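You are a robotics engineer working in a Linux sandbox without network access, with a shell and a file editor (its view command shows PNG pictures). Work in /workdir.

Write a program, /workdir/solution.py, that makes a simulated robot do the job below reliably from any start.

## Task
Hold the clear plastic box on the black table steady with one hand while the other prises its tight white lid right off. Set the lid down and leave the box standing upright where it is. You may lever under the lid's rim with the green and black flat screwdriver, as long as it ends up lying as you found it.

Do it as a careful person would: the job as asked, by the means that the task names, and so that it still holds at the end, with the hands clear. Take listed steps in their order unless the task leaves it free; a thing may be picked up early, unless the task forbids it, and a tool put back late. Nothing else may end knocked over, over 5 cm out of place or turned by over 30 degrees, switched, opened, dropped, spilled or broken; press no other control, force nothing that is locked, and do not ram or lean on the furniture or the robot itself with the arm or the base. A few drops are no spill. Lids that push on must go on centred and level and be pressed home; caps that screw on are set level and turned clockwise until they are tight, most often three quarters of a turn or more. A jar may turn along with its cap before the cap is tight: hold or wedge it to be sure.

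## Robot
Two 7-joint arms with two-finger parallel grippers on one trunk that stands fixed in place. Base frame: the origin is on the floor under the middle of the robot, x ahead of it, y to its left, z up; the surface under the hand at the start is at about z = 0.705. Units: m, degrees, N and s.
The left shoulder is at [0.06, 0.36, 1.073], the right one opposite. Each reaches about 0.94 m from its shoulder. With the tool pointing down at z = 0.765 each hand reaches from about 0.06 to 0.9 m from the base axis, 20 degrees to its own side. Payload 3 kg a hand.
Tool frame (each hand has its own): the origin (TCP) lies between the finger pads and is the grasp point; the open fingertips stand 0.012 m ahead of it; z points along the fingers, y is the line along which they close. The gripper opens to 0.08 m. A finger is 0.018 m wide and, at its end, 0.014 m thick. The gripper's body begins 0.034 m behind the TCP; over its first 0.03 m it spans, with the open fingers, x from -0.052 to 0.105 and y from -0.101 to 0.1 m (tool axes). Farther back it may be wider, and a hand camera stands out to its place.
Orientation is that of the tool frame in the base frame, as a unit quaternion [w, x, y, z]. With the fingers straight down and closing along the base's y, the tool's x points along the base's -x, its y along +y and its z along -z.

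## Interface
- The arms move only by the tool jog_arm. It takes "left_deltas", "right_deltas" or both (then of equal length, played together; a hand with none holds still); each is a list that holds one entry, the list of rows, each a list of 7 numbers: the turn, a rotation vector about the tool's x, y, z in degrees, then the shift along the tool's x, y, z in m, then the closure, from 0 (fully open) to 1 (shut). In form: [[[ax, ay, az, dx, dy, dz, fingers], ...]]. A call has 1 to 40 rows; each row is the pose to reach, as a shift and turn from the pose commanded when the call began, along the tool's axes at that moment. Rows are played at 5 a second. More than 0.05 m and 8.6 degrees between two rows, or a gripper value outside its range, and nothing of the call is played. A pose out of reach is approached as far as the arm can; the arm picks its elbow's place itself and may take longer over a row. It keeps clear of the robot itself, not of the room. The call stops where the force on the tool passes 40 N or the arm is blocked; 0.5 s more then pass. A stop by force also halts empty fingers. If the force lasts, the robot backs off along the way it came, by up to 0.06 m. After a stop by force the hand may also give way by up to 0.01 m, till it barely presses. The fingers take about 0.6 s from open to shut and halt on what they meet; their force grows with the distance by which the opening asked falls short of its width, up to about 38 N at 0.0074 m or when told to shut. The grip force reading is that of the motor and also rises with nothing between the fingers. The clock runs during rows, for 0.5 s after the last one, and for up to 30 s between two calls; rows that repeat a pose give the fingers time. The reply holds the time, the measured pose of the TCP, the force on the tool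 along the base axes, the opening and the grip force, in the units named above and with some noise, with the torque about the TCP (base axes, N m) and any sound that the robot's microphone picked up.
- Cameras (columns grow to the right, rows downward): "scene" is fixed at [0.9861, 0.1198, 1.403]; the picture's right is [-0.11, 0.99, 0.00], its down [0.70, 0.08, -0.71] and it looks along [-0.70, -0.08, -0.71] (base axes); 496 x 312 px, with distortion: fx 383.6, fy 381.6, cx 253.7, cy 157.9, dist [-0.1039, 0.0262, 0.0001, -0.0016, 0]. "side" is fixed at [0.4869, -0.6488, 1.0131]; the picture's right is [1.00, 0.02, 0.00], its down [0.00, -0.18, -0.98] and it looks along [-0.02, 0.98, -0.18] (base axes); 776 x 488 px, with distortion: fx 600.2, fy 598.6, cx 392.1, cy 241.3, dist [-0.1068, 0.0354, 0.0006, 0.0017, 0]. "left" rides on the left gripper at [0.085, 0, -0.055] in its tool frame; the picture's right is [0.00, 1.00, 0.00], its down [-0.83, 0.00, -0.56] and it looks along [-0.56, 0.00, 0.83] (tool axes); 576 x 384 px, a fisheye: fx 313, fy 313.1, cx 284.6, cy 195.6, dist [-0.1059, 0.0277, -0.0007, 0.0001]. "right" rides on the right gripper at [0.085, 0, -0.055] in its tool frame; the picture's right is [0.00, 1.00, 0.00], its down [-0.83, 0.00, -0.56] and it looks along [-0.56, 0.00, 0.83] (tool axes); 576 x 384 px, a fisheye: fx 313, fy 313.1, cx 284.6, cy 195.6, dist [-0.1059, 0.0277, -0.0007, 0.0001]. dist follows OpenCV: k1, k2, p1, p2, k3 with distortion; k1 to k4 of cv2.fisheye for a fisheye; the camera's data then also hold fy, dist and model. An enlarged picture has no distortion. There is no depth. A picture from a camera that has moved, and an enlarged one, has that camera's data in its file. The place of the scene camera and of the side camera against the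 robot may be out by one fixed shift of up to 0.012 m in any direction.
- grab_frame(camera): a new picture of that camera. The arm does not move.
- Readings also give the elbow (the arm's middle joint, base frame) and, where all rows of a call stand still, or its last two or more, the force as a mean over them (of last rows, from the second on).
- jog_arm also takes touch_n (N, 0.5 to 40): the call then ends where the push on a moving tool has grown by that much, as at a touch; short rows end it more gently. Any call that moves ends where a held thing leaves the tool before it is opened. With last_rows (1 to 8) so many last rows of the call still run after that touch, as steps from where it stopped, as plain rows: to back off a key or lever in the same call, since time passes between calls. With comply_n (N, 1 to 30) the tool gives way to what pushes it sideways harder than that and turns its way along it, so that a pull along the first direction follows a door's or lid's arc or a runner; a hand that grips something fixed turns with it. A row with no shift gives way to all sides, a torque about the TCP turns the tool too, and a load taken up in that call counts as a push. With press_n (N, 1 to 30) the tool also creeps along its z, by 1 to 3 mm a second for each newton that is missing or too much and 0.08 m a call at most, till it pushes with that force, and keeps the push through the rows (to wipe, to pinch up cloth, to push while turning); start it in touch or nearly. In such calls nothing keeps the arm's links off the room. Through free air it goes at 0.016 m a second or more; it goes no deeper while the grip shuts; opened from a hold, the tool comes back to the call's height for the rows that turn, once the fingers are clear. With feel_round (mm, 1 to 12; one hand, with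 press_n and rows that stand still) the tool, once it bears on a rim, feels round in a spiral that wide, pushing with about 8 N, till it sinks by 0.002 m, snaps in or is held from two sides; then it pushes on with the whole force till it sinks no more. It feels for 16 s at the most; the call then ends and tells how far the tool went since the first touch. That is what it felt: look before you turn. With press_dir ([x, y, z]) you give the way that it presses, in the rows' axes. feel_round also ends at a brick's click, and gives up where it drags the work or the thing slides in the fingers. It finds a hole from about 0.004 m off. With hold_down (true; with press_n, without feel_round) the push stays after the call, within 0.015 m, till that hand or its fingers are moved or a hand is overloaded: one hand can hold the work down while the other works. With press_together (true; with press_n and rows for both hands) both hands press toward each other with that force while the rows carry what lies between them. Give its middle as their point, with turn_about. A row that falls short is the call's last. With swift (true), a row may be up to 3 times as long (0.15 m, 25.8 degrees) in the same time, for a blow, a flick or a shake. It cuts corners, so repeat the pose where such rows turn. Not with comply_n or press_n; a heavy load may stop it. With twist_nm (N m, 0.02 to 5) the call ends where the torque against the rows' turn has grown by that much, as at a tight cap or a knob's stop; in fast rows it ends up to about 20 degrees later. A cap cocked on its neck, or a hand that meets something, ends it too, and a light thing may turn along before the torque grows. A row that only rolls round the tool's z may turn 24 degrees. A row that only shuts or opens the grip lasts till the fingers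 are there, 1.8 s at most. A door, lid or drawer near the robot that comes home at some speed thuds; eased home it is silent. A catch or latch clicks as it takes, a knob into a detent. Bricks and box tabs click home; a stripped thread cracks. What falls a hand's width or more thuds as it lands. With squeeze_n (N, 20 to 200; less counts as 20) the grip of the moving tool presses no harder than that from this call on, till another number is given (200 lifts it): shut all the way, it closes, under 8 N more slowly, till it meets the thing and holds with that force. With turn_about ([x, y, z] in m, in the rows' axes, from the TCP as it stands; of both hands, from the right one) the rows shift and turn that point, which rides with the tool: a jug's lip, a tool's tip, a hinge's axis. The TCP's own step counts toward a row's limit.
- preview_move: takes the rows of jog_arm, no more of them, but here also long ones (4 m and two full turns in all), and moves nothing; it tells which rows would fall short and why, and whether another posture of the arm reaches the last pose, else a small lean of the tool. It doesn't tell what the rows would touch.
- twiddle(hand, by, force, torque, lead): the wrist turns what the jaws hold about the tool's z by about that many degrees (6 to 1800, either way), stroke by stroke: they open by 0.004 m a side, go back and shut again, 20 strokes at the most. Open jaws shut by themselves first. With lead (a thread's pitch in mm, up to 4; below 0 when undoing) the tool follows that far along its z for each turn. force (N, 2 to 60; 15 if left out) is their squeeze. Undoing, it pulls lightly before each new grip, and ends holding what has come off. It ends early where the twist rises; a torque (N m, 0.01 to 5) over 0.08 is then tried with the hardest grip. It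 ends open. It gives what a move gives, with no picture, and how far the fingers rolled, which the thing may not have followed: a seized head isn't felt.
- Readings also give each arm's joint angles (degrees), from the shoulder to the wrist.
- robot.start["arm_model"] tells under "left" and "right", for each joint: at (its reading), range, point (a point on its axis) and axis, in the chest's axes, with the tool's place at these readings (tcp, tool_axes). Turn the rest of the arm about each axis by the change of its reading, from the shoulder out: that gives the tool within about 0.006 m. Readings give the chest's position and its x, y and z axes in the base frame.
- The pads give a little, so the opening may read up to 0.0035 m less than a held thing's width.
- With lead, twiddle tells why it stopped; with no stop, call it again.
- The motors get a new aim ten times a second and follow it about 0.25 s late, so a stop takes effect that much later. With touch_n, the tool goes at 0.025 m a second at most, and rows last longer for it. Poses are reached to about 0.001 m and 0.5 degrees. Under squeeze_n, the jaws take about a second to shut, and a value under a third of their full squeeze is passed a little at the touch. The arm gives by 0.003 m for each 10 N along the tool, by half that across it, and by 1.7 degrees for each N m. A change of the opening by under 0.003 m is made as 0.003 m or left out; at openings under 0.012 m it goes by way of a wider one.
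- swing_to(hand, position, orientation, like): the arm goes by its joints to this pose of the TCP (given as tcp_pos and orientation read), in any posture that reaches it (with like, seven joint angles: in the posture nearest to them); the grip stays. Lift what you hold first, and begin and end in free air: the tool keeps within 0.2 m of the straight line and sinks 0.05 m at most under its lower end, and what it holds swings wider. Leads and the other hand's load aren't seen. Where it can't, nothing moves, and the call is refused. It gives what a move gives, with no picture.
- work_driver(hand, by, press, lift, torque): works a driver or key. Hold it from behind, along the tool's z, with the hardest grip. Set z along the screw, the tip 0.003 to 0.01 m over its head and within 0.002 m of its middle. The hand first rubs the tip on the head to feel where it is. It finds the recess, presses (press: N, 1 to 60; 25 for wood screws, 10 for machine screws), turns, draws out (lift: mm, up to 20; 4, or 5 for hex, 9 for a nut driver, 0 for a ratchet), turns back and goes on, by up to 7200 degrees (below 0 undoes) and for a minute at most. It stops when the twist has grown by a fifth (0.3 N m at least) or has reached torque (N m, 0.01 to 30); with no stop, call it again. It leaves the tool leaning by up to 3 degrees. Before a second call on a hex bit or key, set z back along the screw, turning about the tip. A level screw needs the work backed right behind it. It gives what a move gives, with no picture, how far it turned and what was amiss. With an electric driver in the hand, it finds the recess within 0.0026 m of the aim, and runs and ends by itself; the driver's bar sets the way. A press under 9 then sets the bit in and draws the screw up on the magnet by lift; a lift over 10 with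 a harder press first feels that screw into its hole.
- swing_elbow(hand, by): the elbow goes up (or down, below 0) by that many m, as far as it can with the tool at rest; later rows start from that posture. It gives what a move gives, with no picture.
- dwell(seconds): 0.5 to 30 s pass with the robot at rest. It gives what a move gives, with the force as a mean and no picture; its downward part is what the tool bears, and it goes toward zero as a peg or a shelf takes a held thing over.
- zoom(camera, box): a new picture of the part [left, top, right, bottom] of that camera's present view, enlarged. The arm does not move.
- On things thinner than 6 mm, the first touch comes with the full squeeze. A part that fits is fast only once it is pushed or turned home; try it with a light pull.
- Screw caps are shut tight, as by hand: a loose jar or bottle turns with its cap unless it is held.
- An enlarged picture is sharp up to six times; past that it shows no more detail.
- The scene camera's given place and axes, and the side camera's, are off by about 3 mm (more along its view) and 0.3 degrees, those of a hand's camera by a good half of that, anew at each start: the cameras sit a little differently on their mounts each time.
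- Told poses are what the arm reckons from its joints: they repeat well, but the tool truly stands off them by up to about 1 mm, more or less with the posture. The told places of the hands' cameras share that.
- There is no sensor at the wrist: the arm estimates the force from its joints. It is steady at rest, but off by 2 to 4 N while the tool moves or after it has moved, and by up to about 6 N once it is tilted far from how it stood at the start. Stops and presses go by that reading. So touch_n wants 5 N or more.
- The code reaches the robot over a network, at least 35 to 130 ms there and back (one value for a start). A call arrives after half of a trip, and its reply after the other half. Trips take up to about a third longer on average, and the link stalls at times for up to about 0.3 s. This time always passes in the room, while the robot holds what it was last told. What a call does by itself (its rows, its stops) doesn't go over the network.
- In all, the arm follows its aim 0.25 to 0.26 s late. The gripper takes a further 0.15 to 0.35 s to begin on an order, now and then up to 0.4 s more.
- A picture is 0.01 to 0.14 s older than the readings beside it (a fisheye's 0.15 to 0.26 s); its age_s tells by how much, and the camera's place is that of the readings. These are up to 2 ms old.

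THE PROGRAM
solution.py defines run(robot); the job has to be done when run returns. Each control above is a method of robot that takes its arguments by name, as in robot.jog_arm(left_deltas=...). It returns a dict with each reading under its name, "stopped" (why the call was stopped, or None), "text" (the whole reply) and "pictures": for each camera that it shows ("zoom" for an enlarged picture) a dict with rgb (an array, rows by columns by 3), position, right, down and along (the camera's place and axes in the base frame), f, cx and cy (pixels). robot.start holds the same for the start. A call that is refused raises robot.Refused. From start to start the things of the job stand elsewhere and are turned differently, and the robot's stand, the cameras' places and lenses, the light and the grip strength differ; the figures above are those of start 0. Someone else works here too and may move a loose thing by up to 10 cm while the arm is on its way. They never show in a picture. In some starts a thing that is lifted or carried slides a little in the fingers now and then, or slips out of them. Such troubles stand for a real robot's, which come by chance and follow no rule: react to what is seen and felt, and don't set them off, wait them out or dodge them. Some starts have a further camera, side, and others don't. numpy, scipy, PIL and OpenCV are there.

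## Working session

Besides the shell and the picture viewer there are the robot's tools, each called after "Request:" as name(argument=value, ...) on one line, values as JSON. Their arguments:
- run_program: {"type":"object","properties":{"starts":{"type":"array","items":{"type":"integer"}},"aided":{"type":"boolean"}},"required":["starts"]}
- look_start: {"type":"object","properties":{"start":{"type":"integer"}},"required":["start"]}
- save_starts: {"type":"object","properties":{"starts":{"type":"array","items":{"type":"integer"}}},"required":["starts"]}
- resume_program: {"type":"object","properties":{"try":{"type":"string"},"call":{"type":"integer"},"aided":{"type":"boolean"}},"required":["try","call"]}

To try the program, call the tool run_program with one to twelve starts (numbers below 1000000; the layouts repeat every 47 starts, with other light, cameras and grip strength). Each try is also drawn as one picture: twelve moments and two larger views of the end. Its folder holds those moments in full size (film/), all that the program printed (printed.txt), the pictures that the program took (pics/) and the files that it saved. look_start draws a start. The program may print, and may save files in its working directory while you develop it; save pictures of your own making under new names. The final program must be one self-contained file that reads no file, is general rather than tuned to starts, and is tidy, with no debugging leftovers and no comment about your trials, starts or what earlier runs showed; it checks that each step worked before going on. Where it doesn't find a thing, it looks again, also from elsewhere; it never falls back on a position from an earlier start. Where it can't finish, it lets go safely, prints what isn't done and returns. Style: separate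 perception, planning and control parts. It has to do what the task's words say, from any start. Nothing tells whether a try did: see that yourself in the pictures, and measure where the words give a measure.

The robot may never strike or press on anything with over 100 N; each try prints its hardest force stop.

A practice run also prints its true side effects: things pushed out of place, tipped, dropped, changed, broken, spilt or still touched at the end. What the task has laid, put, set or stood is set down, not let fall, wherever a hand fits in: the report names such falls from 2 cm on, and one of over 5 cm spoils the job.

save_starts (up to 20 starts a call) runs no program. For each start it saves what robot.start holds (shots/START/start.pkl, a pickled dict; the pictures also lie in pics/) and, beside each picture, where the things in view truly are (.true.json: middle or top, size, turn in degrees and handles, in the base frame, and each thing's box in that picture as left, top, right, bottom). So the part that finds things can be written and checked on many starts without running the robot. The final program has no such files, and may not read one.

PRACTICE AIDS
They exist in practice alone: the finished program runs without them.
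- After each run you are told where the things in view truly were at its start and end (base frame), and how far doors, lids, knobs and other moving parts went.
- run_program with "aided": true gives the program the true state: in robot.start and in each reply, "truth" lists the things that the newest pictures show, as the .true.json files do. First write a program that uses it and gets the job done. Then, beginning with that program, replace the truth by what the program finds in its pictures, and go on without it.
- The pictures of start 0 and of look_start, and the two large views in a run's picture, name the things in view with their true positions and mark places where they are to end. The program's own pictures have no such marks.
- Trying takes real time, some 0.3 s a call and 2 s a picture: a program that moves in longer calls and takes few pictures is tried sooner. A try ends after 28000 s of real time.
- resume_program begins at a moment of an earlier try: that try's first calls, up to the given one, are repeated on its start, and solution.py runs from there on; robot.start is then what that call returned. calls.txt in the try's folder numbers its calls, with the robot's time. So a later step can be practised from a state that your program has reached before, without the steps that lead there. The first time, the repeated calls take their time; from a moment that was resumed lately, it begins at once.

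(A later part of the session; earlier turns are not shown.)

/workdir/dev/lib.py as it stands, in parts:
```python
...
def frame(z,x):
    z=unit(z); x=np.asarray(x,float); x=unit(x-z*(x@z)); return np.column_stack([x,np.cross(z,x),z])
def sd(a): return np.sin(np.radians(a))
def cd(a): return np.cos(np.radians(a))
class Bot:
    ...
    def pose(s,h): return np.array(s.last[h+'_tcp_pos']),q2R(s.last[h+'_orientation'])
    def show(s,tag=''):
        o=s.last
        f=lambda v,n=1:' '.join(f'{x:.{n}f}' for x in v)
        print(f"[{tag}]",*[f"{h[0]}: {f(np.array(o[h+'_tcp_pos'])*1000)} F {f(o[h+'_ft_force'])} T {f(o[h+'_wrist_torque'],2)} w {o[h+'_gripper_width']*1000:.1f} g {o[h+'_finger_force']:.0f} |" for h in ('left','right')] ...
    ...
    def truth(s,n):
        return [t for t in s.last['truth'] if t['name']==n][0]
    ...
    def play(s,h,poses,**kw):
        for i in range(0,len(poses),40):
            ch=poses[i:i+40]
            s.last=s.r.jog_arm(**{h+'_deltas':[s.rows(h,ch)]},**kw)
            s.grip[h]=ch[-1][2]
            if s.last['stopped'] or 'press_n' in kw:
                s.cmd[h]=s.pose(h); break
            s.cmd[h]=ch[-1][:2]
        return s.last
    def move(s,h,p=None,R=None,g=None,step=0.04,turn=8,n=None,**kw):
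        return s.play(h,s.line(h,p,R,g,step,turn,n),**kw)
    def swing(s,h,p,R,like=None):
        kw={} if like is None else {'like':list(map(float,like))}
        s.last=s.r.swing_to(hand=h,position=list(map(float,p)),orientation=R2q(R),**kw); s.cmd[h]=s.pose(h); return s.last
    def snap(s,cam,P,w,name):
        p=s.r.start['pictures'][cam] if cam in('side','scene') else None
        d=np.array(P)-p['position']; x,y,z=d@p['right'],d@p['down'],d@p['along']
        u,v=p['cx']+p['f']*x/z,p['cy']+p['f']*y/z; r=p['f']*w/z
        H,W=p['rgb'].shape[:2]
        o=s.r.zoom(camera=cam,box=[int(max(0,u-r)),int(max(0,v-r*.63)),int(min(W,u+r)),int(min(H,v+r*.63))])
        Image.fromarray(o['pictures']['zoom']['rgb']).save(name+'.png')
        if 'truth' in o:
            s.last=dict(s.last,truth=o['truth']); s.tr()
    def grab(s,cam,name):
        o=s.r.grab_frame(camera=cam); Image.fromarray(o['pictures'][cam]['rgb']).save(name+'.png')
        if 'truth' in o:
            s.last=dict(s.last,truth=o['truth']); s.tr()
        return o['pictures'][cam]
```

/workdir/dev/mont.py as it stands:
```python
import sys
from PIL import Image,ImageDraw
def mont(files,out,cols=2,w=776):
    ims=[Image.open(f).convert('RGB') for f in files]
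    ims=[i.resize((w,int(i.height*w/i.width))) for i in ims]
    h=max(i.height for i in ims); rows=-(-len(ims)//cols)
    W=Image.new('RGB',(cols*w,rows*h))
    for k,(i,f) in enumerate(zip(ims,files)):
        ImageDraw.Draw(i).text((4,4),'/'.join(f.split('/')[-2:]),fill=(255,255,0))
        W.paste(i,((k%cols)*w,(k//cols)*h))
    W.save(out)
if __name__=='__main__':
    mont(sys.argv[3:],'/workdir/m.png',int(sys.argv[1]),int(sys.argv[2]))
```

View /workdir/m.png

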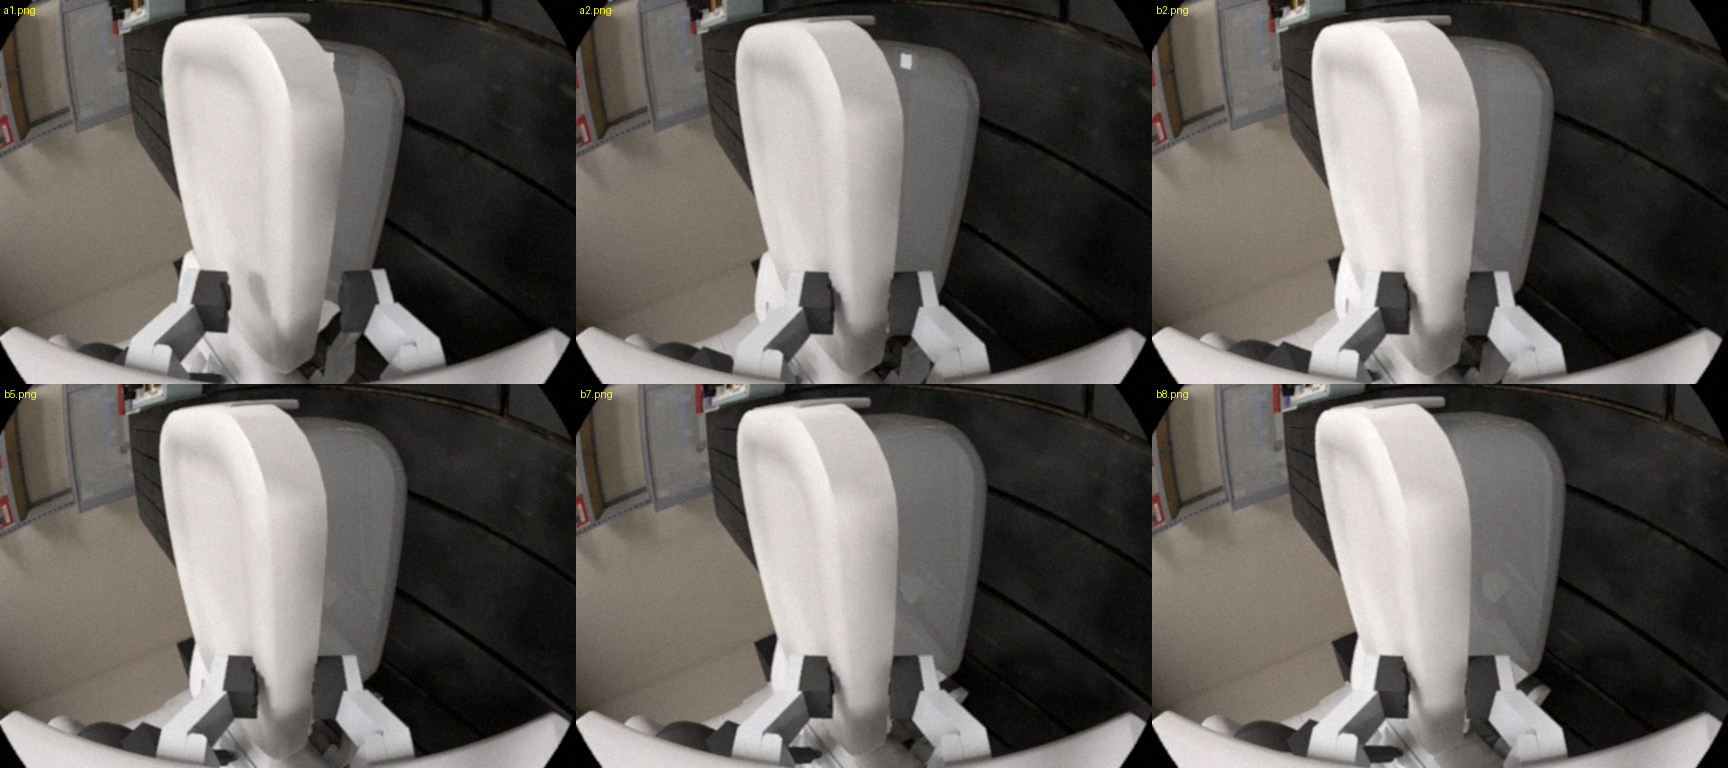

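```bash
cd /workdir; cat > dev/e6.py <<'E'
def run(robot):
    B=Bot(robot)
    c=np.array(B.truth('lid')['centre']); bx,by=c[:2]
    pitch=28
    R=frame([cd(pitch),0,-sd(pitch)],[0,0,1])
    o=B.swing('left',[bx-0.14,by,0.86],R,like=[70,42,-25,135,-130,44,5])
    o=B.move('left',[bx-0.115,by,0.734],R)
    B.move('left',[bx-0.064,by,0.734],R,step=0.005)
    B.move('left',g=1); B.show('grip')
    p=60; x=bx+0.01
    R=frame([0,cd(p),-sd(p)],[1,0,0])
    def tcp(tip,s=1): return np.array(tip)-R@np.array([0,s*0.04,0.012])
    def tip(s=1):
        P,Q=B.pose('right'); return P+Q@np.array([0,s*B.last['right_gripper_width']/2,0.012])
    o=B.swing('right',tcp([x,by-0.06,0.85],-1),R,like=[-15,60,45,117,-49,5,-125])
    for y in np.arange(-0.050,-0.021,0.002):
        B.move('right',tcp([x,by+y,0.777],-1),R)
        B.move('right',tcp([x,by+y,0.755],-1),R,step=0.0015,touch_n=5)
        print('top',np.round((tip(-1)-[bx,by,0])*1000,1),B.last['right_ft_force'],bool(B.last['stopped']))
        B.move('right',tcp([x,by+y,0.777],-1),R)
    p=30; x=bx-0.04
    R=frame([0,cd(p),-sd(p)],[1,0,0])
    B.move('right',tcp([bx,by-0.08,0.79]),R)
    for z in (0.770,0.765,0.759,0.754,0.750):
        B.move('right',tcp([x,by-0.054,z]),R)
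        B.move('right',tcp([x,by-0.03,z]),R,step=0.001,touch_n=5)
        print('side',np.round((tip()-[bx,B.pose('left')[0][1],0])*1000,1),B.last['right_ft_force'],bool(B.last['stopped']))
        B.move('right',tcp([x,by-0.054,z]),R)
        B.move('left',[bx-0.064,by,0.734])
    B.move('right',tcp([x,by-0.043,0.749]),R,step=0.005)
    for i,z in enumerate(np.arange(0.753,0.775,0.002)):
        B.move('right',tcp([x,by-0.043,z]),R)
        if B.last.get('heard'): B.show(B.last['heard']); break
    B.move('right',tcp([x,by-0.043,0.749]),R,step=0.004)
    B.move('right',tcp([x,by-0.07,0.749]),R)
    B.move('left',g=0,n=4); B.move('left',[bx-0.064,by,0.734]); B.move('left',g=1)
    B.grab('left','a0'); B.show('regrip')
E
cat dev/lib.py dev/e6.py > solution.py
```

```text
(no output)
```

Request:
run_program(starts=[0], aided=true)

```text
start 0: the program ran to its end; ended at 112 s after 90 calls; force stops 0; side effects: parts box is still touched; picture: runs/009_start0/film.png
truly, at the start (base frame, m): lidded parts box middle [0.545, 0.1, 0.735], turned -180.0 degrees; right brass pad middle [0.666, 0.316, 0.749], slid to 0.0 (shut 0.0, open 0.0); left brass pad middle [0.666, 0.36, 0.749], slid to 0.0 (shut 0.0, open 0.0); test button middle [0.706, 0.357, 0.752], slid to -0.0 (shut 0.0, open 0.003); tester relay base middle [0.7, 0.402, 0.76], slid to 0.0 (shut 0.0, open 0.0); flat screwdriver middle [0.55, 0.35, 0.72], turned 90.0 degrees; tester dial middle [0.666, 0.454, 0.757], turned to 0.0 degrees (shut 0.0, open 80.0); nine volt battery middle [0.736, 0.452, 0.773], turned 90.0 degrees; relay tester middle [0.7, 0.39, 0.726], turned 90.0 degrees; lid middle [0.545, 0.1, 0.764], turned -180.0 degrees; board wire middle [0.833, -0.131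, 0.77], turned 90.0 degrees; plug-in relay middle [0.835, -0.183, 0.767], turned 90.0 degrees; battery holder middle [0.736, 0.452, 0.753], slid to 0.0 (shut 0.0, open 0.0); short clear terminal cover middle [0.821, -0.127, 0.75], turned 90.0 degrees; yellow wire length middle [0.845, -0.104, 0.767], turned to 0.0 degrees (shut 0.0, open 110.0); black wire length middle [0.853, -0.146, 0.762], turned to -0.0 degrees (shut 0.0, open 110.0)
truly, at the end (base frame, m): lidded parts box middle [0.545, 0.106, 0.735], turned -179.0 degrees; lid middle [0.545, 0.106, 0.764], turned -179.0 degrees; flat screwdriver middle [0.55, 0.35, 0.72], turned 90.0 degrees; right brass pad middle [0.666, 0.316, 0.749], slid to 0.0 (shut 0.0, open 0.0); black wire length middle [0.804, 0.072, 0.707], turned to 0.0 degrees (shut 0.0, open 110.0); blue wire length middle [0.793, 0.135, 0.707], turned to 0.0 degrees (shut 0.0, open 110.0); left brass pad middle [0.666, 0.36, 0.749], slid to 0.0 (shut 0.0, open 0.0); blue wire length middle [0.818, 0.11, 0.707], turned to 0.0 degrees (shut 0.0, open 110.0); black wire length middle [0.831, 0.049, 0.709], turned to 0.0 degrees (shut 0.0, open 110.0); black wire length middle [0.832, 0.055, 0.707], turned to 0.0 degrees (shut 0.0, open 110.0); test button middle [0.706, 0.357, 0.752], slid to -0.0 (shut 0.0, open 0.003); fork lead middle [0.844, 0.085, 0.706], turned 90.0 degrees; relay tester middle [0.7, 0.39, 0.726], turned 90.0 degrees; short clear terminal cover middle [0.821, -0.127, 0.75], turned 90.0 degrees; yellow wire length middle [0.837, 0.151, 0.707], turned to 0.0 degrees (shut 0.0, open 110.0); eighth rear relay base middle [0.835, -0.098, 0.738], slid to -0.0 (shut 0.0, open 0.0)
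truly, parts that move: right brass pad slides from 0 (shut) to 0 (open) mm: 0 at the start, 0 to 0 on the way, 0 at the end; left brass pad slides from 0 (shut) to 0 (open) mm: 0 at the start, 0 to 0 on the way, 0 at the end; test button slides from 0 (shut) to 3 (open) mm: -0 at the start, -0 to -0 on the way, -0 at the end; tester relay base slides from 0 (shut) to 0 (open) mm: 0 at the start, 0 to 0 on the way, 0 at the end; tester dial turns from 0 (shut) to 80 (open) degrees: 0 at the start, 0 to 0 on the way, 0 at the end; battery holder slides from 0 (shut) to 0 (open) mm: 0 at the start, 0 to 0 on the way, 0 at the end; yellow wire length turns from 0 (shut) to 110 (open) degrees: 0 at the start, 0 to 0 on the way, 0 at the end; black wire length turns from 0 (shut) to 110 (open) degrees: -0 at the start, -0 to -0 on the way, -0 at the end
[grip] l: 480.5 99.3 733.8 F -1.1 1.3 -1.9 T 0.18 0.08 -0.15 w 76.5 g 38 | r: 614.6 -153.3 1004.1 F 1.5 1.1 0.7 T -0.14 0.18 0.05 w 79.9 g 0 |  lidd [545, 100, 735] y-180 t0 lid [545, 100, 764] y-180 t0
top [ 10.6 -50.2 772.3] [-0.2, 0.8, 1.4] True
top [  9.1 -47.6 773.2] [1.2, 0.9, -0.2] True
top [ 10.  -46.6 773.3] [0.8, -0.2, 0.7] True
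top [ 10.5 -43.5 773.3] [-0.7, 0.8, 3.9] True
top [ 10.1 -41.9 773.1] [2.0, 1.3, 0.7] True
top [ 10.1 -40.3 773. ] [1.4, 1.2, 2.2] True
top [  9.8 -37.7 773. ] [1.6, 0.5, 2.0] True
top [  9.4 -35.1 769.2] [0.0, 0.7, 1.9] True
top [ 10.6 -34.6 769.4] [0.3, 1.5, 0.5] True
top [  9.9 -32.5 769.2] [1.2, 3.2, 1.8] True
top [  9.9 -30.1 769.2] [0.5, 0.6, 1.0] True
top [ 10.1 -27.4 769.3] [-0.7, 1.2, 2.1] True
top [ 10.1 -26.  769.1] [0.3, 1.0, 0.6] True
top [  9.6 -24.4 769.4] [1.2, 2.7, 1.1] True
top [ 10.3 -22.2 769.2] [-0.4, 1.3, 1.3] True
side [-40.  -48.9 770.1] [-0.3, 1.7, 0.7] True
side [-39.6 -49.  764.7] [1.2, 2.4, 0.3] True
side [-39.4 -48.9 759. ] [-1.3, 0.5, 0.5] True
side [-41.1 -42.2 753.6] [1.6, 1.9, -0.5] True
side [-39.6 -40.  750.5] [-0.9, 1.8, 0.8] True
[regrip] l: 481.0 105.3 733.8 F -0.7 1.1 -2.2 T 0.26 0.01 -0.31 w 76.5 g 38 | r: 504.7 39.7 789.4 F -1.4 3.6 0.7 T -0.11 -0.07 0.03 w 79.9 g 0 |  lidd [545, 106, 735] y-179 t0 lid [545, 106, 764] y-179 t0
```

```bash
cd /workdir; python3 - <<'E'
s=open('dev/lib.py').read()
s=s.replace("s.cmd[h]=s.pose(h); break","s.cmd={k:s.pose(k) for k in s.cmd}; break")
s=s.replace("p=s.r.start['pictures'][cam] if cam in('side','scene') else None","p=s.r.start['pictures'].get(cam) or s.r.grab_frame(camera=cam)['pictures'][cam]")
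open('dev/lib.py','w').write(s)
E
cat > dev/e7.py <<'E'
def run(robot):
    B=Bot(robot)
    c=np.array(B.truth('lid')['centre']); bx,by=c[:2]
    pitch=28
    R=frame([cd(pitch),0,-sd(pitch)],[0,0,1])
    o=B.swing('left',[bx-0.14,by,0.86],R,like=[70,42,-25,135,-130,44,5])
    o=B.move('left',[bx-0.115,by,0.734],R)
    B.move('left',[bx-0.0635,by,0.734],R,step=0.005)
    B.move('left',g=1); B.show('grip')
    by=B.pose('left')[0][1]
    RV=frame([0,0,-1],[1,0,0]); xp=bx+0.01
    o=B.swing('right',[xp,by-0.043,0.87],RV,like=[0,45,35,110,-50,30,-110]); print(o['right_joint angles'])
    B.move('right',[xp,by-0.043,0.788],RV,g=0.65)
    B.move('right',[xp,by-0.043,0.775],RV,step=0.001,touch_n=5); B.show('floor')
    zf=B.pose('right')[0][2]
    B.move('right',[xp,by-0.043,0.80],RV)
    p=30; x=bx-0.040
    R=frame([0,cd(p),-sd(p)],[1,0,0])
    def tcp(tip,s=1): return np.array(tip)-R@np.array([0,s*0.04,0.012])
    B.move('right',tcp([bx,by-0.08,0.79]),R,g=0)
    B.move('right',tcp([x,by-0.06,0.750]),R)
    B.move('right',tcp([x,by-0.043,0.750]),R,step=0.005); B.show('under')
    for i,z in enumerate(np.arange(0.754,0.775,0.002)):
        B.move('right',tcp([x,by-0.043,z]),R); B.show(B.last.get('heard'))
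        if B.last.get('heard'): break
    B.move('right',tcp([x,by-0.043,0.750]),R,step=0.004)
    B.move('right',tcp([x,by-0.07,0.750]),R)
    B.move('right',tcp([bx,by-0.08,0.79]),R)
    B.move('right',[xp,by-0.043,0.80],RV,g=0.65)
    B.grab('right','a0'); B.show('above')
    for dz in (0.004,0.003,0.002,0.0012):
        B.move('right',[xp,by-0.043,zf+dz],RV); B.show(dz)
    B.grab('right','a1')
    B.move('right',g=1); B.grab('right','a2'); B.show('pinch')
    for dz in (0.005,0.009,0.013,0.018):
        B.move('right',[xp,by-0.043,zf+dz],RV); B.grab('right',f'b{dz}'); B.show(dz)
    B.move('right',[xp+0.01,by-0.17,zf+0.018],RV,step=0.02); B.grab('right','c0'); B.show('over')
    B.move('right',[xp+0.01,by-0.17,zf-0.045],RV,step=0.02); B.grab('right','c1'); B.show('low')
    B.move('right',[xp+0.01,by-0.17,zf-0.051],RV,step=0.003); B.grab('right','c2'); B.show('down')
    B.move('right',g=0.65,n=4)
    B.move('right',[xp+0.01,by-0.17,0.9],RV)
    B.move('left',g=0,n=4)
    B.move('left',[bx-0.115,by,0.734],step=0.01); B.move('left',[bx-0.14,by,0.86])
    B.snap('scene',[bx,by-0.06,0.76],0.2,'d0'); B.snap('side',[bx,by,0.74],0.12,'d1'); B.show('end')
E
cat dev/lib.py dev/e7.py > solution.py
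```

```text
(no output)
```

Request:
run_program(starts=[0], aided=true)

```text
start 0: the program ran to its end; ended at 54 s after 49 calls; force stops 1, the hardest at 40 N; side effects: none; picture: runs/010_start0/film.png
truly, at the start (base frame, m): lidded parts box middle [0.545, 0.1, 0.735], turned -180.0 degrees; right brass pad middle [0.666, 0.316, 0.749], slid to 0.0 (shut 0.0, open 0.0); left brass pad middle [0.666, 0.36, 0.749], slid to 0.0 (shut 0.0, open 0.0); test button middle [0.706, 0.357, 0.752], slid to -0.0 (shut 0.0, open 0.003); tester relay base middle [0.7, 0.402, 0.76], slid to 0.0 (shut 0.0, open 0.0); flat screwdriver middle [0.55, 0.35, 0.72], turned 90.0 degrees; tester dial middle [0.666, 0.454, 0.757], turned to 0.0 degrees (shut 0.0, open 80.0); nine volt battery middle [0.736, 0.452, 0.773], turned 90.0 degrees; relay tester middle [0.7, 0.39, 0.726], turned 90.0 degrees; lid middle [0.545, 0.1, 0.764], turned -180.0 degrees; board wire middle [0.833, -0.131, 0.77], turned 90.0 degrees; plug-in relay middle [0.835, -0.183, 0.767], turned 90.0 degrees; battery holder middle [0.736, 0.452, 0.753], slid to 0.0 (shut 0.0, open 0.0); short clear terminal cover middle [0.821, -0.127, 0.75], turned 90.0 degrees; yellow wire length middle [0.845, -0.104, 0.767], turned to 0.0 degrees (shut 0.0, open 110.0); black wire length middle [0.853, -0.146, 0.762], turned to -0.0 degrees (shut 0.0, open 110.0)
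truly, at the end (base frame, m): lidded parts box middle [0.545, 0.099, 0.735], turned -180.0 degrees; lid middle [0.557, -0.024, 0.723], turned 180.0 degrees; board wire middle [0.833, -0.131, 0.77], turned 90.0 degrees; short clear terminal cover middle [0.821, -0.127, 0.75], turned 90.0 degrees; yellow wire length middle [0.845, -0.104, 0.767], turned to 0.0 degrees (shut 0.0, open 110.0); flat screwdriver middle [0.55, 0.35, 0.72], turned 90.0 degrees; eighth rear relay base middle [0.835, -0.098, 0.738], slid to -0.0 (shut 0.0, open 0.0); plug-in relay middle [0.835, -0.183, 0.767], turned 90.0 degrees; board wire middle [0.854, -0.122, 0.761], turned 90.0 degrees; seventh rear relay base middle [0.835, -0.156, 0.738], slid to -0.0 (shut 0.0, open 0.0); black wire length middle [0.853, -0.146, 0.762], turned to -0.0 degrees (shut 0.0, open 110.0); sixth rear relay base middle [0.835, -0.183, 0.739], slid to 0.0 (shut 0.0, open 0.0); black wire length middle [0.804, 0.072, 0.707], turned to 0.0 degrees (shut 0.0, open 110.0); fifth rear relay base middle [0.835, -0.209, 0.738], slid to -0.0 (shut 0.0, open 0.0); yellow wire length middle [0.878, -0.094, 0.757], turned to 0.0 degrees (shut 0.0, open 110.0); black wire length middle [0.831, 0.049, 0.709], turned to 0.0 degrees (shut 0.0, open 110.0)
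truly, parts that move: right brass pad slides from 0 (shut) to 0 (open) mm: 0 at the start, 0 to 0 on the way, 0 at the end; left brass pad slides from 0 (shut) to 0 (open) mm: 0 at the start, 0 to 0 on the way, 0 at the end; test button slides from 0 (shut) to 3 (open) mm: -0 at the start, -0 to -0 on the way, -0 at the end; tester relay base slides from 0 (shut) to 0 (open) mm: 0 at the start, 0 to 0 on the way, 0 at the end; tester dial turns from 0 (shut) to 80 (open) degrees: 0 at the start, 0 to 0 on the way, 0 at the end; battery holder slides from 0 (shut) to 0 (open) mm: 0 at the start, 0 to 0 on the way, 0 at the end; yellow wire length turns from 0 (shut) to 110 (open) degrees: 0 at the start, 0 to 0 on the way, 0 at the end; black wire length turns from 0 (shut) to 110 (open) degrees: -0 at the start, -0 to -0 on the way, -0 at the end
 76.5 g 37 | r: 554.2 56.1 784.2 F 1.7 0.0 0.0 T 0.07 0.26 0.27 w 27.9 g 0 |  lidd [545, 100, 736] y-180 t1 lid [545, 101, 766] y-180 t1
[0.002] l: 481.2 99.5 734.1 F 0.1 1.0 -3.7 T 0.18 -0.02 -0.11 w 76.5 g 38 | r: 554.4 56.2 783.7 F 2.6 -0.1 0.2 T 0.11 0.33 0.27 w 27.9 g 0 |  lidd [545, 100, 736] y-180 t1 lid [545, 101, 766] y-180 t1
[0.0012] l: 481.2 99.5 734.0 F 0.2 1.0 -3.7 T 0.24 0.03 -0.13 w 76.5 g 38 | r: 554.7 56.1 783.4 F 2.5 -0.3 1.5 T 0.13 0.34 0.29 w 27.9 g 0 |  lidd [545, 100, 736] y-180 t1 lid [545, 101, 766] y-180 t1
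[pinch] l: 481.1 99.3 733.9 F 0.4 0.6 -4.9 T 0.35 0.05 -0.27 w 76.5 g 37 | r: 554.6 56.5 783.3 F 2.0 1.0 2.1 T 0.12 0.25 0.32 w 10.9 g 38 |  lidd [545, 99, 736] y-180 t1 lid [545, 99, 766] y-180 t1
[0.005] l: 481.1 99.2 734.3 F -0.2 0.4 -2.6 T 0.15 0.08 -0.48 w 76.5 g 37 | r: 554.2 56.4 786.5 F 1.2 2.1 -0.9 T 0.07 0.11 0.20 w 10.9 g 38 |  lidd [545, 99, 737] y-180 t1 lid [545, 99, 769] y-180 t1
[0.009] l: 481.2 99.4 734.1 F 0.3 1.1 -2.6 T 0.14 0.14 -0.45 w 76.5 g 37 | r: 554.6 56.6 790.8 F 1.1 0.5 -0.1 T 0.17 0.23 0.21 w 10.9 g 38 |  lidd [545, 99, 736] y-180 t1 lid [545, 100, 774] y-180 t1
[0.013] l: 481.2 99.8 734.1 F -0.1 2.6 -3.3 T 0.11 0.04 -0.30 w 76.5 g 38 | r: 554.4 55.9 794.4 F 1.1 -0.1 0.0 T 0.01 0.24 0.14 w 10.9 g 38 |  lidd [545, 100, 736] y-180 t1 lid [545, 99, 777] y180 t1
[0.018] l: 481.1 99.4 734.1 F 0.0 1.8 -3.3 T 0.07 0.09 -0.23 w 76.5 g 38 | r: 554.7 55.8 799.1 F 1.7 0.3 1.5 T -0.09 0.41 0.16 w 10.9 g 38 |  lidd [545, 100, 736] y-180 t1 lid [545, 99, 782] y180 t1
[over] l: 481.1 99.5 734.1 F -0.7 2.3 -2.7 T 0.10 -0.06 -0.33 w 76.5 g 37 | r: 564.4 -71.4 799.1 F 0.7 0.8 -0.8 T 0.01 0.28 0.14 w 10.9 g 38 |  lidd [545, 100, 736] y-180 t1 lid [555, -29, 782] y180 t0
[low] l: 481.3 99.5 734.1 F -0.1 0.6 -2.5 T 0.16 -0.03 -0.19 w 76.5 g 38 | r: 563.5 -71.0 740.2 F 2.2 0.2 0.0 T 0.11 0.09 0.10 w 10.9 g 38 | stopped in row 4 (right hand): the force on the tool passed its limit at 40 N (the readings are from after the stop); the commanded pose is now the measured one lidd [545, 100, 736] y-180 t1 lid [554, -28, 724] y180 t1
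[down] l: 481.0 99.5 734.3 F -0.3 0.6 -2.7 T 0.16 -0.03 -0.20 w 76.5 g 38 | r: 565.8 -70.2 739.6 F -2.4 -2.5 19.2 T 0.22 0.26 0.23 w 10.9 g 38 |  lidd [545, 100, 736] y-180 t1 lid [557, -27, 724] y180 t2
[end] l: 404.2 100.0 859.9 F 1.1 1.7 -1.7 T 0.19 0.18 -0.26 w 79.9 g 0 | r: 565.1 -70.5 899.7 F 0.8 1.1 -1.4 T 0.01 0.25 -0.01 w 27.9 g 0 |  lidd [545, 99, 735] y-180 t0 lid [557, -24, 723] y180 t0
```

```bash
cd /workdir; d=$(ls -d runs/* | tail -1); echo $d; head -13 $d/printed.txt | cut -c1-300; cd $d; python3 ../../dev/mont.py 3 576 a0.png a2.png b0.018.png c1.png d0.png d1.png
```

```text
runs/010_start0
[grip] l: 480.9 99.3 734.1 F -0.7 0.9 -2.1 T 0.21 0.02 -0.14 w 76.8 g 38 | r: 614.6 -153.3 1004.1 F 1.2 1.7 0.5 T -0.24 0.16 0.04 w 79.9 g 0 |  lidd [545, 100, 735] y-180 t0 lid [545, 100, 764] y-180 t0
[3.4, 40.2, 41.2, 103.4, -33.9, 49.6, -119.2]
[floor] l: 480.9 99.4 734.1 F -0.4 1.7 -2.8 T 0.16 0.04 0.00 w 76.8 g 38 | r: 555.9 56.3 781.6 F 2.5 0.1 2.0 T 0.02 0.34 0.20 w 28.2 g 0 | stopped in row 10 (right hand): the force on the tool changed by as much as was asked; the commanded pose now lies on the row's line, as far along as the tool go
[under] l: 480.9 99.4 734.1 F 0.4 1.0 -2.5 T 0.10 0.06 -0.09 w 76.8 g 38 | r: 505.3 66.1 790.7 F -0.7 2.9 -0.5 T 0.22 -0.02 0.01 w 79.9 g 0 |  lidd [545, 100, 735] y-180 t0 lid [545, 100, 764] y-180 t0
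[None] l: 480.9 99.4 734.4 F -0.1 1.4 -1.2 T -0.01 0.02 -0.11 w 76.8 g 38 | r: 504.9 65.8 793.9 F -1.2 1.6 -3.3 T 0.36 -0.03 -0.14 w 79.9 g 0 |  lidd [545, 100, 736] y-180 t0 lid [545, 100, 765] y-180 t0
[None] l: 481.1 99.4 735.4 F -0.8 2.5 1.1 T -0.13 -0.09 -0.24 w 76.8 g 38 | r: 505.0 66.1 795.3 F -1.9 2.5 -5.3 T 0.26 -0.08 -0.21 w 79.9 g 0 |  lidd [545, 100, 737] y-180 t0 lid [545, 100, 766] y-180 t1
[None] l: 481.1 99.2 736.1 F -0.5 3.0 4.8 T -0.25 -0.07 -0.28 w 76.8 g 38 | r: 504.8 66.2 796.7 F -0.6 1.3 -8.3 T 0.35 -0.08 -0.08 w 79.9 g 0 |  lidd [545, 100, 738] y-180 t1 lid [545, 100, 767] y-180 t1
[None] l: 481.2 99.3 736.5 F -0.3 3.2 5.7 T -0.31 -0.09 -0.29 w 76.5 g 38 | r: 505.1 66.7 798.5 F -0.4 1.8 -9.0 T 0.26 -0.07 -0.05 w 79.9 g 1 |  lidd [545, 100, 739] y-180 t2 lid [545, 101, 768] y-180 t2
[pop] l: 480.9 99.5 734.7 F -0.3 2.5 2.6 T -0.15 0.14 -0.29 w 76.5 g 38 | r: 504.9 65.8 802.0 F -0.3 0.3 -5.3 T 0.43 -0.01 -0.09 w 79.9 g 1 |  lidd [545, 100, 737] y-180 t2 lid [545, 101, 769] y-180 t4
[above] l: 481.1 99.2 734.2 F 0.0 1.5 -3.2 T 0.11 0.06 -0.21 w 76.5 g 37 | r: 555.1 55.2 799.7 F 1.5 -1.3 -0.5 T 0.15 0.14 0.17 w 27.9 g 0 |  lidd [545, 100, 736] y-180 t1 lid [545, 101, 766] y-180 t1
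[0.004] l: 481.3 99.4 734.2 F 0.0 1.0 -3.2 T 0.16 0.02 -0.16 w 76.5 g 37 | r: 554.6 56.1 785.5 F 1.0 1.1 0.0 T -0.02 0.14 0.28 w 27.9 g 0 |  lidd [545, 100, 736] y-180 t1 lid [545, 101, 766] y-180 t1
[0.003] l: 481.2 99.5 734.1 F 0.0 1.0 -3.1 T 0.16 0.00 -0.16 w 76.5 g 37 | r: 554.2 56.1 784.2 F 1.7 0.0 0.0 T 0.07 0.26 0.27 w 27.9 g 0 |  lidd [545, 100, 736] y-180 t1 lid [545, 101, 766] y-180 t1
[0.002] l: 481.2 99.5 734.1 F 0.1 1.0 -3.7 T 0.18 -0.02 -0.11 w 76.5 g 38 | r: 554.4 56.2 783.7 F 2.6 -0.1 0.2 T 0.11 0.33 0.27 w 27.9 g 0 |  lidd [545, 100, 736] y-180 t1 lid [545, 101, 766] y-180 t1
```

View /workdir/m.png

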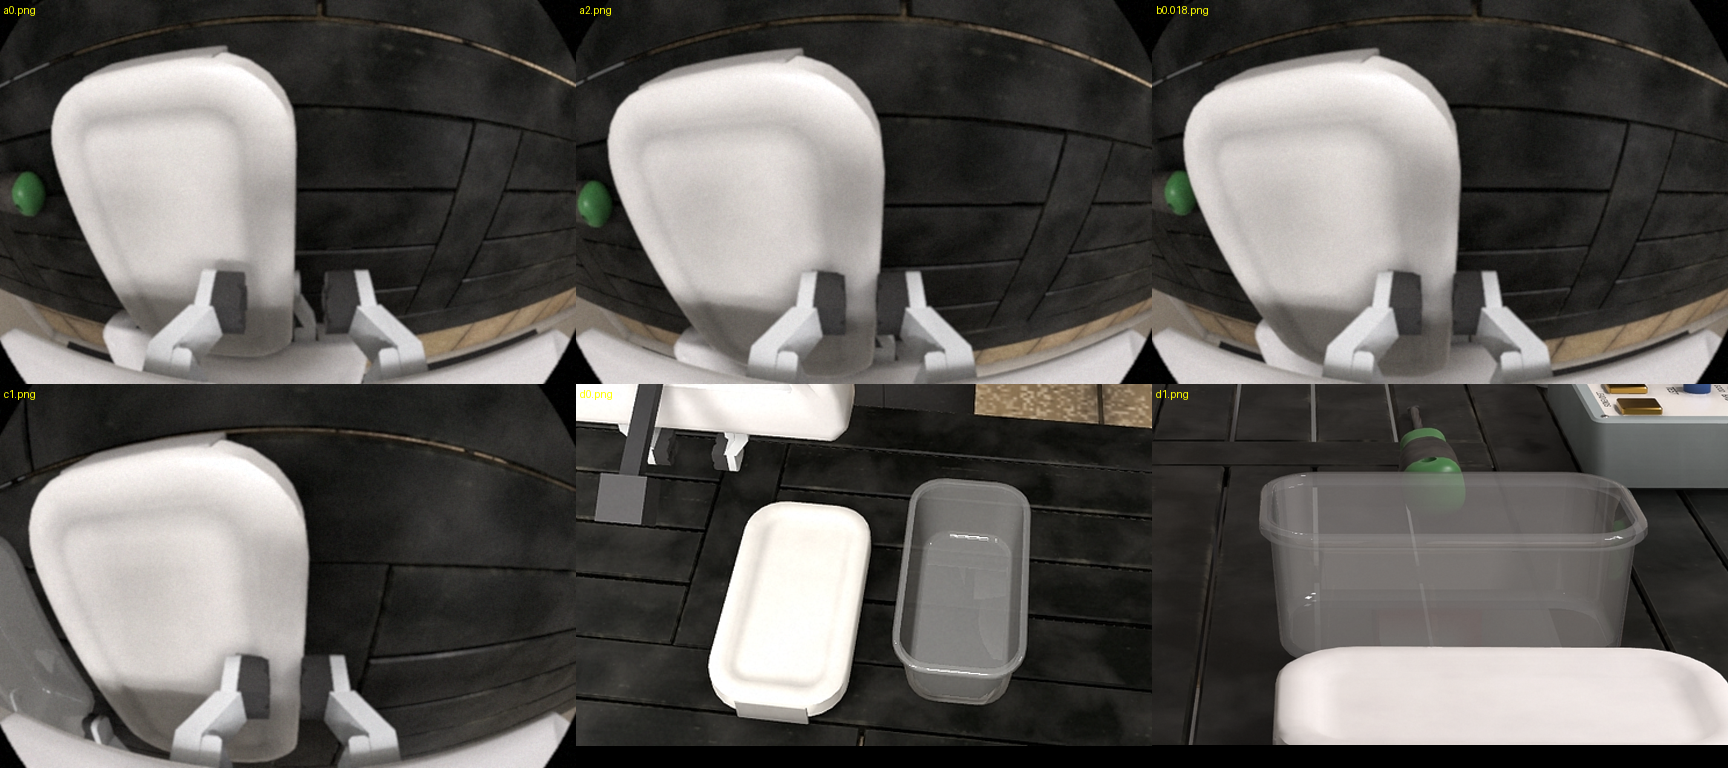

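```bash
cd /workdir; cat > dev/perc.py <<'E'
# ---------------------------------------------------------------- perception

def project(picture, points):
    """Pixels of base-frame points, and whether each lies inside the picture."""
    axes = np.array([picture["right"], picture["down"], picture["along"]], float)
    local = (np.asarray(points, float) - picture["position"]) @ axes.T
    depth = np.maximum(local[..., 2], 1e-6)
    x, y = local[..., 0] / depth, local[..., 1] / depth
    radius = np.maximum(np.hypot(x, y), 1e-9)
    k = picture.get("dist")
    if picture.get("model") == "fisheye":
        t = np.arctan(radius)
        scale = t * (1 + k[0] * t**2 + k[1] * t**4 + k[2] * t**6 + k[3] * t**8) / radius
        x, y, seen = x * scale, y * scale, t < 1.1
    elif k is not None:
        r2 = np.minimum(radius, 2.0) ** 2
        scale = 1 + k[0] * r2 + k[1] * r2**2 + k[4] * r2**3
        x, y = (x * scale + 2 * k[2] * x * y + k[3] * (r2 + 2 * x * x),
                y * scale + 2 * k[3] * x * y + k[2] * (r2 + 2 * y * y))
        seen = radius < 1.3
    else:
        seen = radius < 3.0
    u = picture["cx"] + picture["f"] * x
    v = picture["cy"] + picture.get("fy", picture["f"]) * y
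    rows, columns = picture["rgb"].shape[:2]
    seen &= (local[..., 2] > 0.005) & (u > 2) & (u < columns - 3) & (v > 2) & (v < rows - 3)
    return np.stack([u, v], -1), seen


def sample(image, pixels):
    """Bilinear values of a one-channel image at an array of pixels."""
    return ndimage.map_coordinates(image, [pixels[..., 1], pixels[..., 0]], order=1, mode="nearest")


def brightness(picture):
    return cv2.GaussianBlur(picture["rgb"].astype(np.float32).mean(2), (0, 0), 0.7)


def rounded_distance(x, y, half, radius):
    """Signed distance from a rounded rectangle about the origin."""
    dx, dy = np.abs(x) - half[0] + radius, np.abs(y) - half[1] + radius
    outside = np.hypot(np.maximum(dx, 0), np.maximum(dy, 0))
    return outside + np.minimum(np.maximum(dx, dy), 0) - radius


def lid_shell():
    """Points on the lid's outer surface, about the middle of its top."""
    rings = []
    for inset, depth in LID_PROFILE:
        for quarter, (sx, sy) in enumerate([(1, 1), (-1, 1), (-1, -1), (1, -1)]):
            angle = np.pi / 2 * (quarter + np.linspace(0, 1, 7))
            rings.append(np.column_stack([
                sx * (LID_HALF[0] - LID_CORNER) + (LID_CORNER - inset) * np.cos(angle),
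                sy * (LID_HALF[1] - LID_CORNER) + (LID_CORNER - inset) * np.sin(angle),
                np.full(angle.size, -depth)]))
    return np.vstack(rings)


def lid_pose(state):
    """The pose for a state (x, y, z of the top's middle, yaw, pitch, roll)."""
    return Pose(state[:3], Rotation.from_euler("ZYX", state[3:]).as_matrix())


def silhouette(picture, pose, count=140):
    """Evenly spaced lid-frame points along the lid's outline as this camera sees it."""
    shell = lid_shell()
    eye = pose.local(picture["position"])
    view = axes_from(-eye, [1.0, 0.3, 0.01])
    rays = (shell - eye) @ view
    flat = rays[:, :2] / np.maximum(rays[:, 2:], 1e-3)
    loop = shell[cv2.convexHull(flat.astype(np.float32), returnPoints=False)[:, 0]]
    loop = np.vstack([loop, loop[:1]])
    run = np.r_[0, np.cumsum(np.linalg.norm(np.diff(loop, axis=0), axis=1))]
    at = np.linspace(0, run[-1], count, endpoint=False)
    return np.column_stack([np.interp(at, run, loop[:, i]) for i in range(3)])


def find_edges(picture, gray, pose, reach):
    """Bright-to-dark edges within `reach` metres of the expected outline.

    Returns the matched lid points, their edge pixels, outward normals, metres per pixel,
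    and the number of outline points that lie in the picture.
    """
    points = silhouette(picture, pose)
    world = pose.world(points)
    pixels, seen = project(picture, world)
    tangent = np.roll(pixels, -1, 0) - np.roll(pixels, 1, 0)
    normal = tangent[:, ::-1] * [1, -1] / np.maximum(np.linalg.norm(tangent, axis=1), 1e-9)[:, None]
    if np.sum(normal * (pixels - project(picture, pose.at)[0]), axis=1)[seen].sum() < 0:
        normal = -normal
    metres = np.linalg.norm(world - picture["position"], axis=1) / picture["f"]
    span = np.maximum(reach / metres, 3.0)
    offset = span[:, None] * np.linspace(-1, 1, 61)
    line = pixels[:, None] + offset[..., None] * normal[:, None]
    inner = sample(gray, line - 1.5 * normal[:, None])
    outer = sample(gray, line + 1.5 * normal[:, None])
    drop = inner - outer
    best = np.argmax(drop, axis=1)
    rows = np.arange(len(points))
    peak = drop[rows, best]
    weight = np.maximum(drop - 0.6 * peak[:, None], 0) * (np.abs(offset - offset[rows, best][:, None]) < 4)
    shift = (weight * offset).sum(1) / np.maximum(weight.sum(1), 1e-9)
    good = seen & (peak > 12) & (peak > 0.2 * inner[rows, best]) & (best > 0) & (best < 60)
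    edge = pixels + shift[:, None] * normal
    return points[good], edge[good], normal[good], metres[good], int(seen.sum())


def fit_lid(pictures, state, free, reach=0.012):
    """Fit the `free` entries of a lid state to its outline in the pictures.

    Returns the state and the share of the whole outline that edges confirm in the best view.
    """
    state = np.array(state, float)
    grays = [brightness(picture) for picture in pictures]

    def misses(trial, matches):
        pose = lid_pose(trial)
        return [np.sum((project(picture, pose.world(points))[0] - edge) * normal, axis=1) * metres
                for picture, (points, edge, normal, metres, _) in zip(pictures, matches)]

    def with_values(values):
        trial = state.copy()
        trial[free] = values
        return trial

    for width in reach * np.array([1.0, 1.0, 0.6, 0.4, 0.25, 0.25]):
        matches = [find_edges(p, gray, lid_pose(state), width) for p, gray in zip(pictures, grays)]
        if sum(len(match[0]) for match in matches) < 25:
            return state, 0.0
        fit = least_squares(
            lambda values: np.r_[np.concatenate(misses(with_values(values), matches)) * 1000,
                                 values - state[free]],
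            state[free], loss="cauchy", f_scale=max(width * 200, 0.6), x_scale=np.array(STATE_SCALE)[free],
            max_nfev=15)
        state = with_values(fit.x)
    shares = [np.sum(np.abs(miss) < np.maximum(0.0015, 1.2 * match[3])) / 140
              for miss, match in zip(misses(state, matches), matches)]
    return state, max(shares)


def table_map(picture, height, step=0.004):
    """The picture's brightness laid out on a level plane over the work area."""
    x, y = np.meshgrid(np.arange(*SEARCH_X, step), np.arange(*SEARCH_Y, step), indexing="ij")
    pixels, seen = project(picture, np.dstack([x, y, np.full(x.shape, height)]))
    return x, y, (sample(brightness(picture), pixels) * seen).astype(np.float32), seen.astype(np.float32)


def lid_candidates(picture, height, count=3, step=0.004):
    """States at which an even bright patch of the lid's shape has a dark surround."""
    x, y, level, seen = table_map(picture, height, step)
    kx, ky = np.meshgrid(*[np.arange(-32, 33) * step] * 2, indexing="ij")
    yaws = np.radians(np.arange(-90, 90, 10))
    scores = []
    for yaw in yaws:
        along, across = kx * np.cos(yaw) + ky * np.sin(yaw), ky * np.cos(yaw) - kx * np.sin(yaw)
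        distance = rounded_distance(along, across, LID_HALF, LID_CORNER)
        inside, ring = (distance < -0.004).astype(np.float32), ((distance > 0.006) & (distance < 0.03)).astype(np.float32)

        def mean(image, kernel):
            return cv2.filter2D(image, -1, kernel / kernel.sum(), borderType=cv2.BORDER_CONSTANT)

        inside_seen, ring_seen = np.maximum(mean(seen, inside), 1e-3), np.maximum(mean(seen, ring), 1e-3)
        bright = mean(level, inside) / inside_seen
        spread = np.sqrt(np.maximum(mean(level**2, inside) / inside_seen - bright**2, 0))
        contrast = (bright - spread - mean(level, ring) / ring_seen) / (bright + 30)
        scores.append(contrast * inside_seen * (ring_seen > 0.4))
    score, turn = np.max(scores, axis=0), np.argmax(scores, axis=0)
    found = []
    while len(found) < count and score.max() > 0.15:
        at = np.unravel_index(np.argmax(score), score.shape)
        found.append(np.array([x[at], y[at], height, yaws[turn[at]], 0.0, 0.0]))
        score[np.hypot(x - x[at], y - y[at]) < 0.06] = 0
    return found


def detect_lid(picture, height):
    """The best level lid at this height in one picture, with its confirmed share."""
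    fits = [fit_lid([picture], state, LEVEL) for state in lid_candidates(picture, height)]
    return max(fits, key=lambda fit: fit[1], default=(None, 0.0))
E
cat > dev/head.py <<'E'
from dataclasses import dataclass

import cv2
import numpy as np
from scipy import ndimage
from scipy.optimize import least_squares
from scipy.spatial.transform import Rotation

LID_HALF = (0.085, 0.049)
LID_CORNER = 0.027
LID_PROFILE = ((0.0, 0.016), (0.0, 0.003), (0.004, 0.0))
SEARCH_X, SEARCH_Y = (0.25, 1.0), (-0.5, 0.55)
STATE_SCALE = (0.001, 0.001, 0.001, 0.01, 0.01, 0.01)
LEVEL = [0, 1, 3]

@dataclass
class Pose:
    at: np.ndarray
    axes: np.ndarray
    def world(self, points): return self.at + np.asarray(points, float) @ self.axes.T
    def local(self, points): return (np.asarray(points, float) - self.at) @ self.axes

def axes_from(z, x):
    z = np.asarray(z, float) / np.linalg.norm(z)
    y = np.cross(z, x); y /= np.linalg.norm(y)
    return np.column_stack([np.cross(y, z), y, z])

E
cat > dev/tp.py <<'E'
import pickle,json,glob,time
exec(open('/workdir/dev/head.py').read()+open('/workdir/dev/perc.py').read())
t0=time.time()
for i in range(36):
    s=pickle.load(open(f'shots/{i}/start.pkl','rb'))
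    T={}
    for f in glob.glob(f'shots/{i}/pics/*.true.json'):
        for t in json.load(open(f))['things']: T[t['name']]=t
    c=np.array(T['lid']['centre'])
    out=[]
    for cam,p in s['pictures'].items():
        st,q=detect_lid(p,0.773)
        out.append(f'{cam[:2]} '+('none              ' if st is None else f'{(st[0]-c[0])*1000:4.0f} {(st[1]-c[1])*1000:4.0f} {np.degrees(st[3]):3.0f} q{q:.2f}'))
    print(f'{i:2d}',' | '.join(out))
print(time.time()-t0)
E
python3 dev/tp.py
```

```text
 0 sc    0   10   0 q0.91 | ri   -2   -2  -0 q0.85 | le    2    3  -0 q0.56 | si    4    6   0 q0.99
 1 sc   -8   -6   0 q0.94 | ri   -0    0   0 q0.99 | le  456  313 -90 q0.51 | si  -13   -8   0 q0.82
 2 sc   -1    8  -0 q0.91 | ri   -2    2   0 q0.70 | le    0   -3  -1 q0.79 | si   -5    5   0 q0.86
 3 sc  -10   -9  -0 q0.89 | ri   -3    1   0 q0.85 | le   -0   -1   0 q0.71 | si   -3  -13   0 q0.81
 4 sc    6    9   1 q0.91 | ri   -1    3   1 q0.94 | le    4   -1  -0 q0.67 | si   -0    2  -0 q0.84
 5 sc   -3    9   0 q0.99 | ri   -1    2   0 q0.69 | le    2   -7   5 q0.56 | si    7    7   0 q0.84
 6 sc    2   -7  -1 q0.82 | ri   -1   -2   0 q0.98 | le    1   -3  -0 q0.96 | si    3    6  -1 q0.83
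 7 sc    3    6  -0 q0.90 | ri  269  450 -90 q0.89 | le    3   -6   4 q0.54 | si    0   17  -0 q0.88
 8 sc    6   -1   0 q0.76 | ri   -0    1   0 q0.96 | le    0  -10   5 q0.50 | si    4    1  -0 q0.63
 9 sc    5   -6   1 q0.91 | ri   -1   -1  -0 q0.79 | le    1   -0  -0 q0.61 | si    8  -12   0 q0.60
10 sc   -7    0   0 q0.90 | ri    2   -1   1 q0.93 | le   -1   -1   0 q0.64 | si   -4   10   0 q0.71
11 sc   -8   -6   0 q0.90 | ri   -0   -5  -0 q0.88 | le    3   -4   0 q0.66 | si  -12   -7   1 q0.84
12 sc    0    4   0 q0.99 | ri    1    5   2 q0.76 | le    7   -5   1 q0.46 | si   -4    5   1 q0.61
13 sc    6   25  -1 q0.59 | ri   -2   -3  -0 q0.87 | le    1   -8   6 q0.55 | si   -1    5  -0 q0.59
14 sc   13   -6   0 q0.91 | ri    0    3   1 q0.86 | le   -0    3  -1 q0.73 | si   10   -2   1 q0.55
15 sc   16  -12   0 q0.59 | ri    3    1   1 q0.81 | le   -3   -1  -0 q0.73 | si    6   -9   0 q0.59
16 sc    6   -4   1 q0.90 | ri   -4   -0  -0 q0.99 | le    0  -10   8 q0.51 | si   -1   -9   2 q0.84
17 sc   -8    2   0 q0.91 | ri    2    0   0 q0.87 | le    6  -11  -0 q0.47 | si   -1    0  -0 q1.00
18 sc    1    4  -0 q0.92 | ri   -3    1   0 q0.99 | le   -2   -3   0 q0.73 | si    4    4  -0 q0.85
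19 sc    1   11   1 q0.87 | ri    0   -0   0 q0.99 | le   -0   -6  -0 q0.74 | si    3    9   0 q0.64
20 sc   20   -9   1 q0.84 | ri   -0   -2   0 q0.86 | le    2   -0  -1 q0.83 | si    9   -4  -2 q0.89
21 sc -303 -379 -86 q0.42 | ri    1   -1   0 q0.83 | le   -2   -2  -1 q0.83 | si    5    9   0 q0.90
22 sc    3  -11  -0 q0.61 | ri  260  458 -89 q0.84 | le    3  -10   7 q0.52 | si    5  -12  -1 q0.71
23 sc    5    4  -0 q0.89 | ri   -2   -0  -0 q1.00 | le    1   -2   0 q0.65 | si   11   13   0 q0.57
24 sc  -10    7   0 q0.91 | ri   -4    1   1 q0.87 | le  136  242   1 q0.48 | si   -7    5   0 q0.61
25 sc   -7    4   0 q0.91 | ri    0    3   1 q0.78 | le   -0   -4  -0 q0.64 | si   -8   -0  -1 q0.91
26 sc   12    3  -0 q0.78 | ri   -2    2   0 q0.86 | le    2   -6   3 q0.50 | si   12   -1  -0 q0.87
27 sc   -1   -5  -0 q0.90 | ri   -2    2  -0 q0.77 | le    3   -1  -2 q0.59 | si    5   -3   0 q0.86
28 sc    4   10   0 q1.00 | ri   -2   -1  -0 q0.84 | le    2   -1  -1 q0.83 | si    7    8  -1 q0.86
29 sc   -7    8   1 q0.91 | ri   -4    1   1 q0.88 | le    5  -10   0 q0.46 | si  -11   19   0 q0.59
30 sc    9    3  -0 q0.91 | ri   -1   -3   0 q0.99 | le    2    0  -0 q0.69 | si   11    1   1 q0.72
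31 sc   -9   -7  -0 q0.99 | ri   -5   -2  -0 q0.95 | le   -2   -4  -1 q0.80 | si   -6   -4   0 q0.53
32 sc   -7    4   0 q0.91 | ri    1    3  -0 q0.59 | le   -1   -1  -0 q0.57 | si   -3    2  -2 q0.82
33 sc    8   -2   0 q0.90 | ri   -5    2   0 q0.94 | le    1    0   0 q0.78 | si   15  -11  -0 q0.84
34 sc   -6    7   0 q0.91 | ri   -1   -1  -1 q1.00 | le   -2   -2  -1 q0.79 | si    0    7  -0 q0.83
35 sc   -3   -7   1 q0.91 | ri   -3   -4  -0 q0.85 | le   -5    1  -1 q0.67 | si   -6   -3   1 q0.67
39.63852834701538
```

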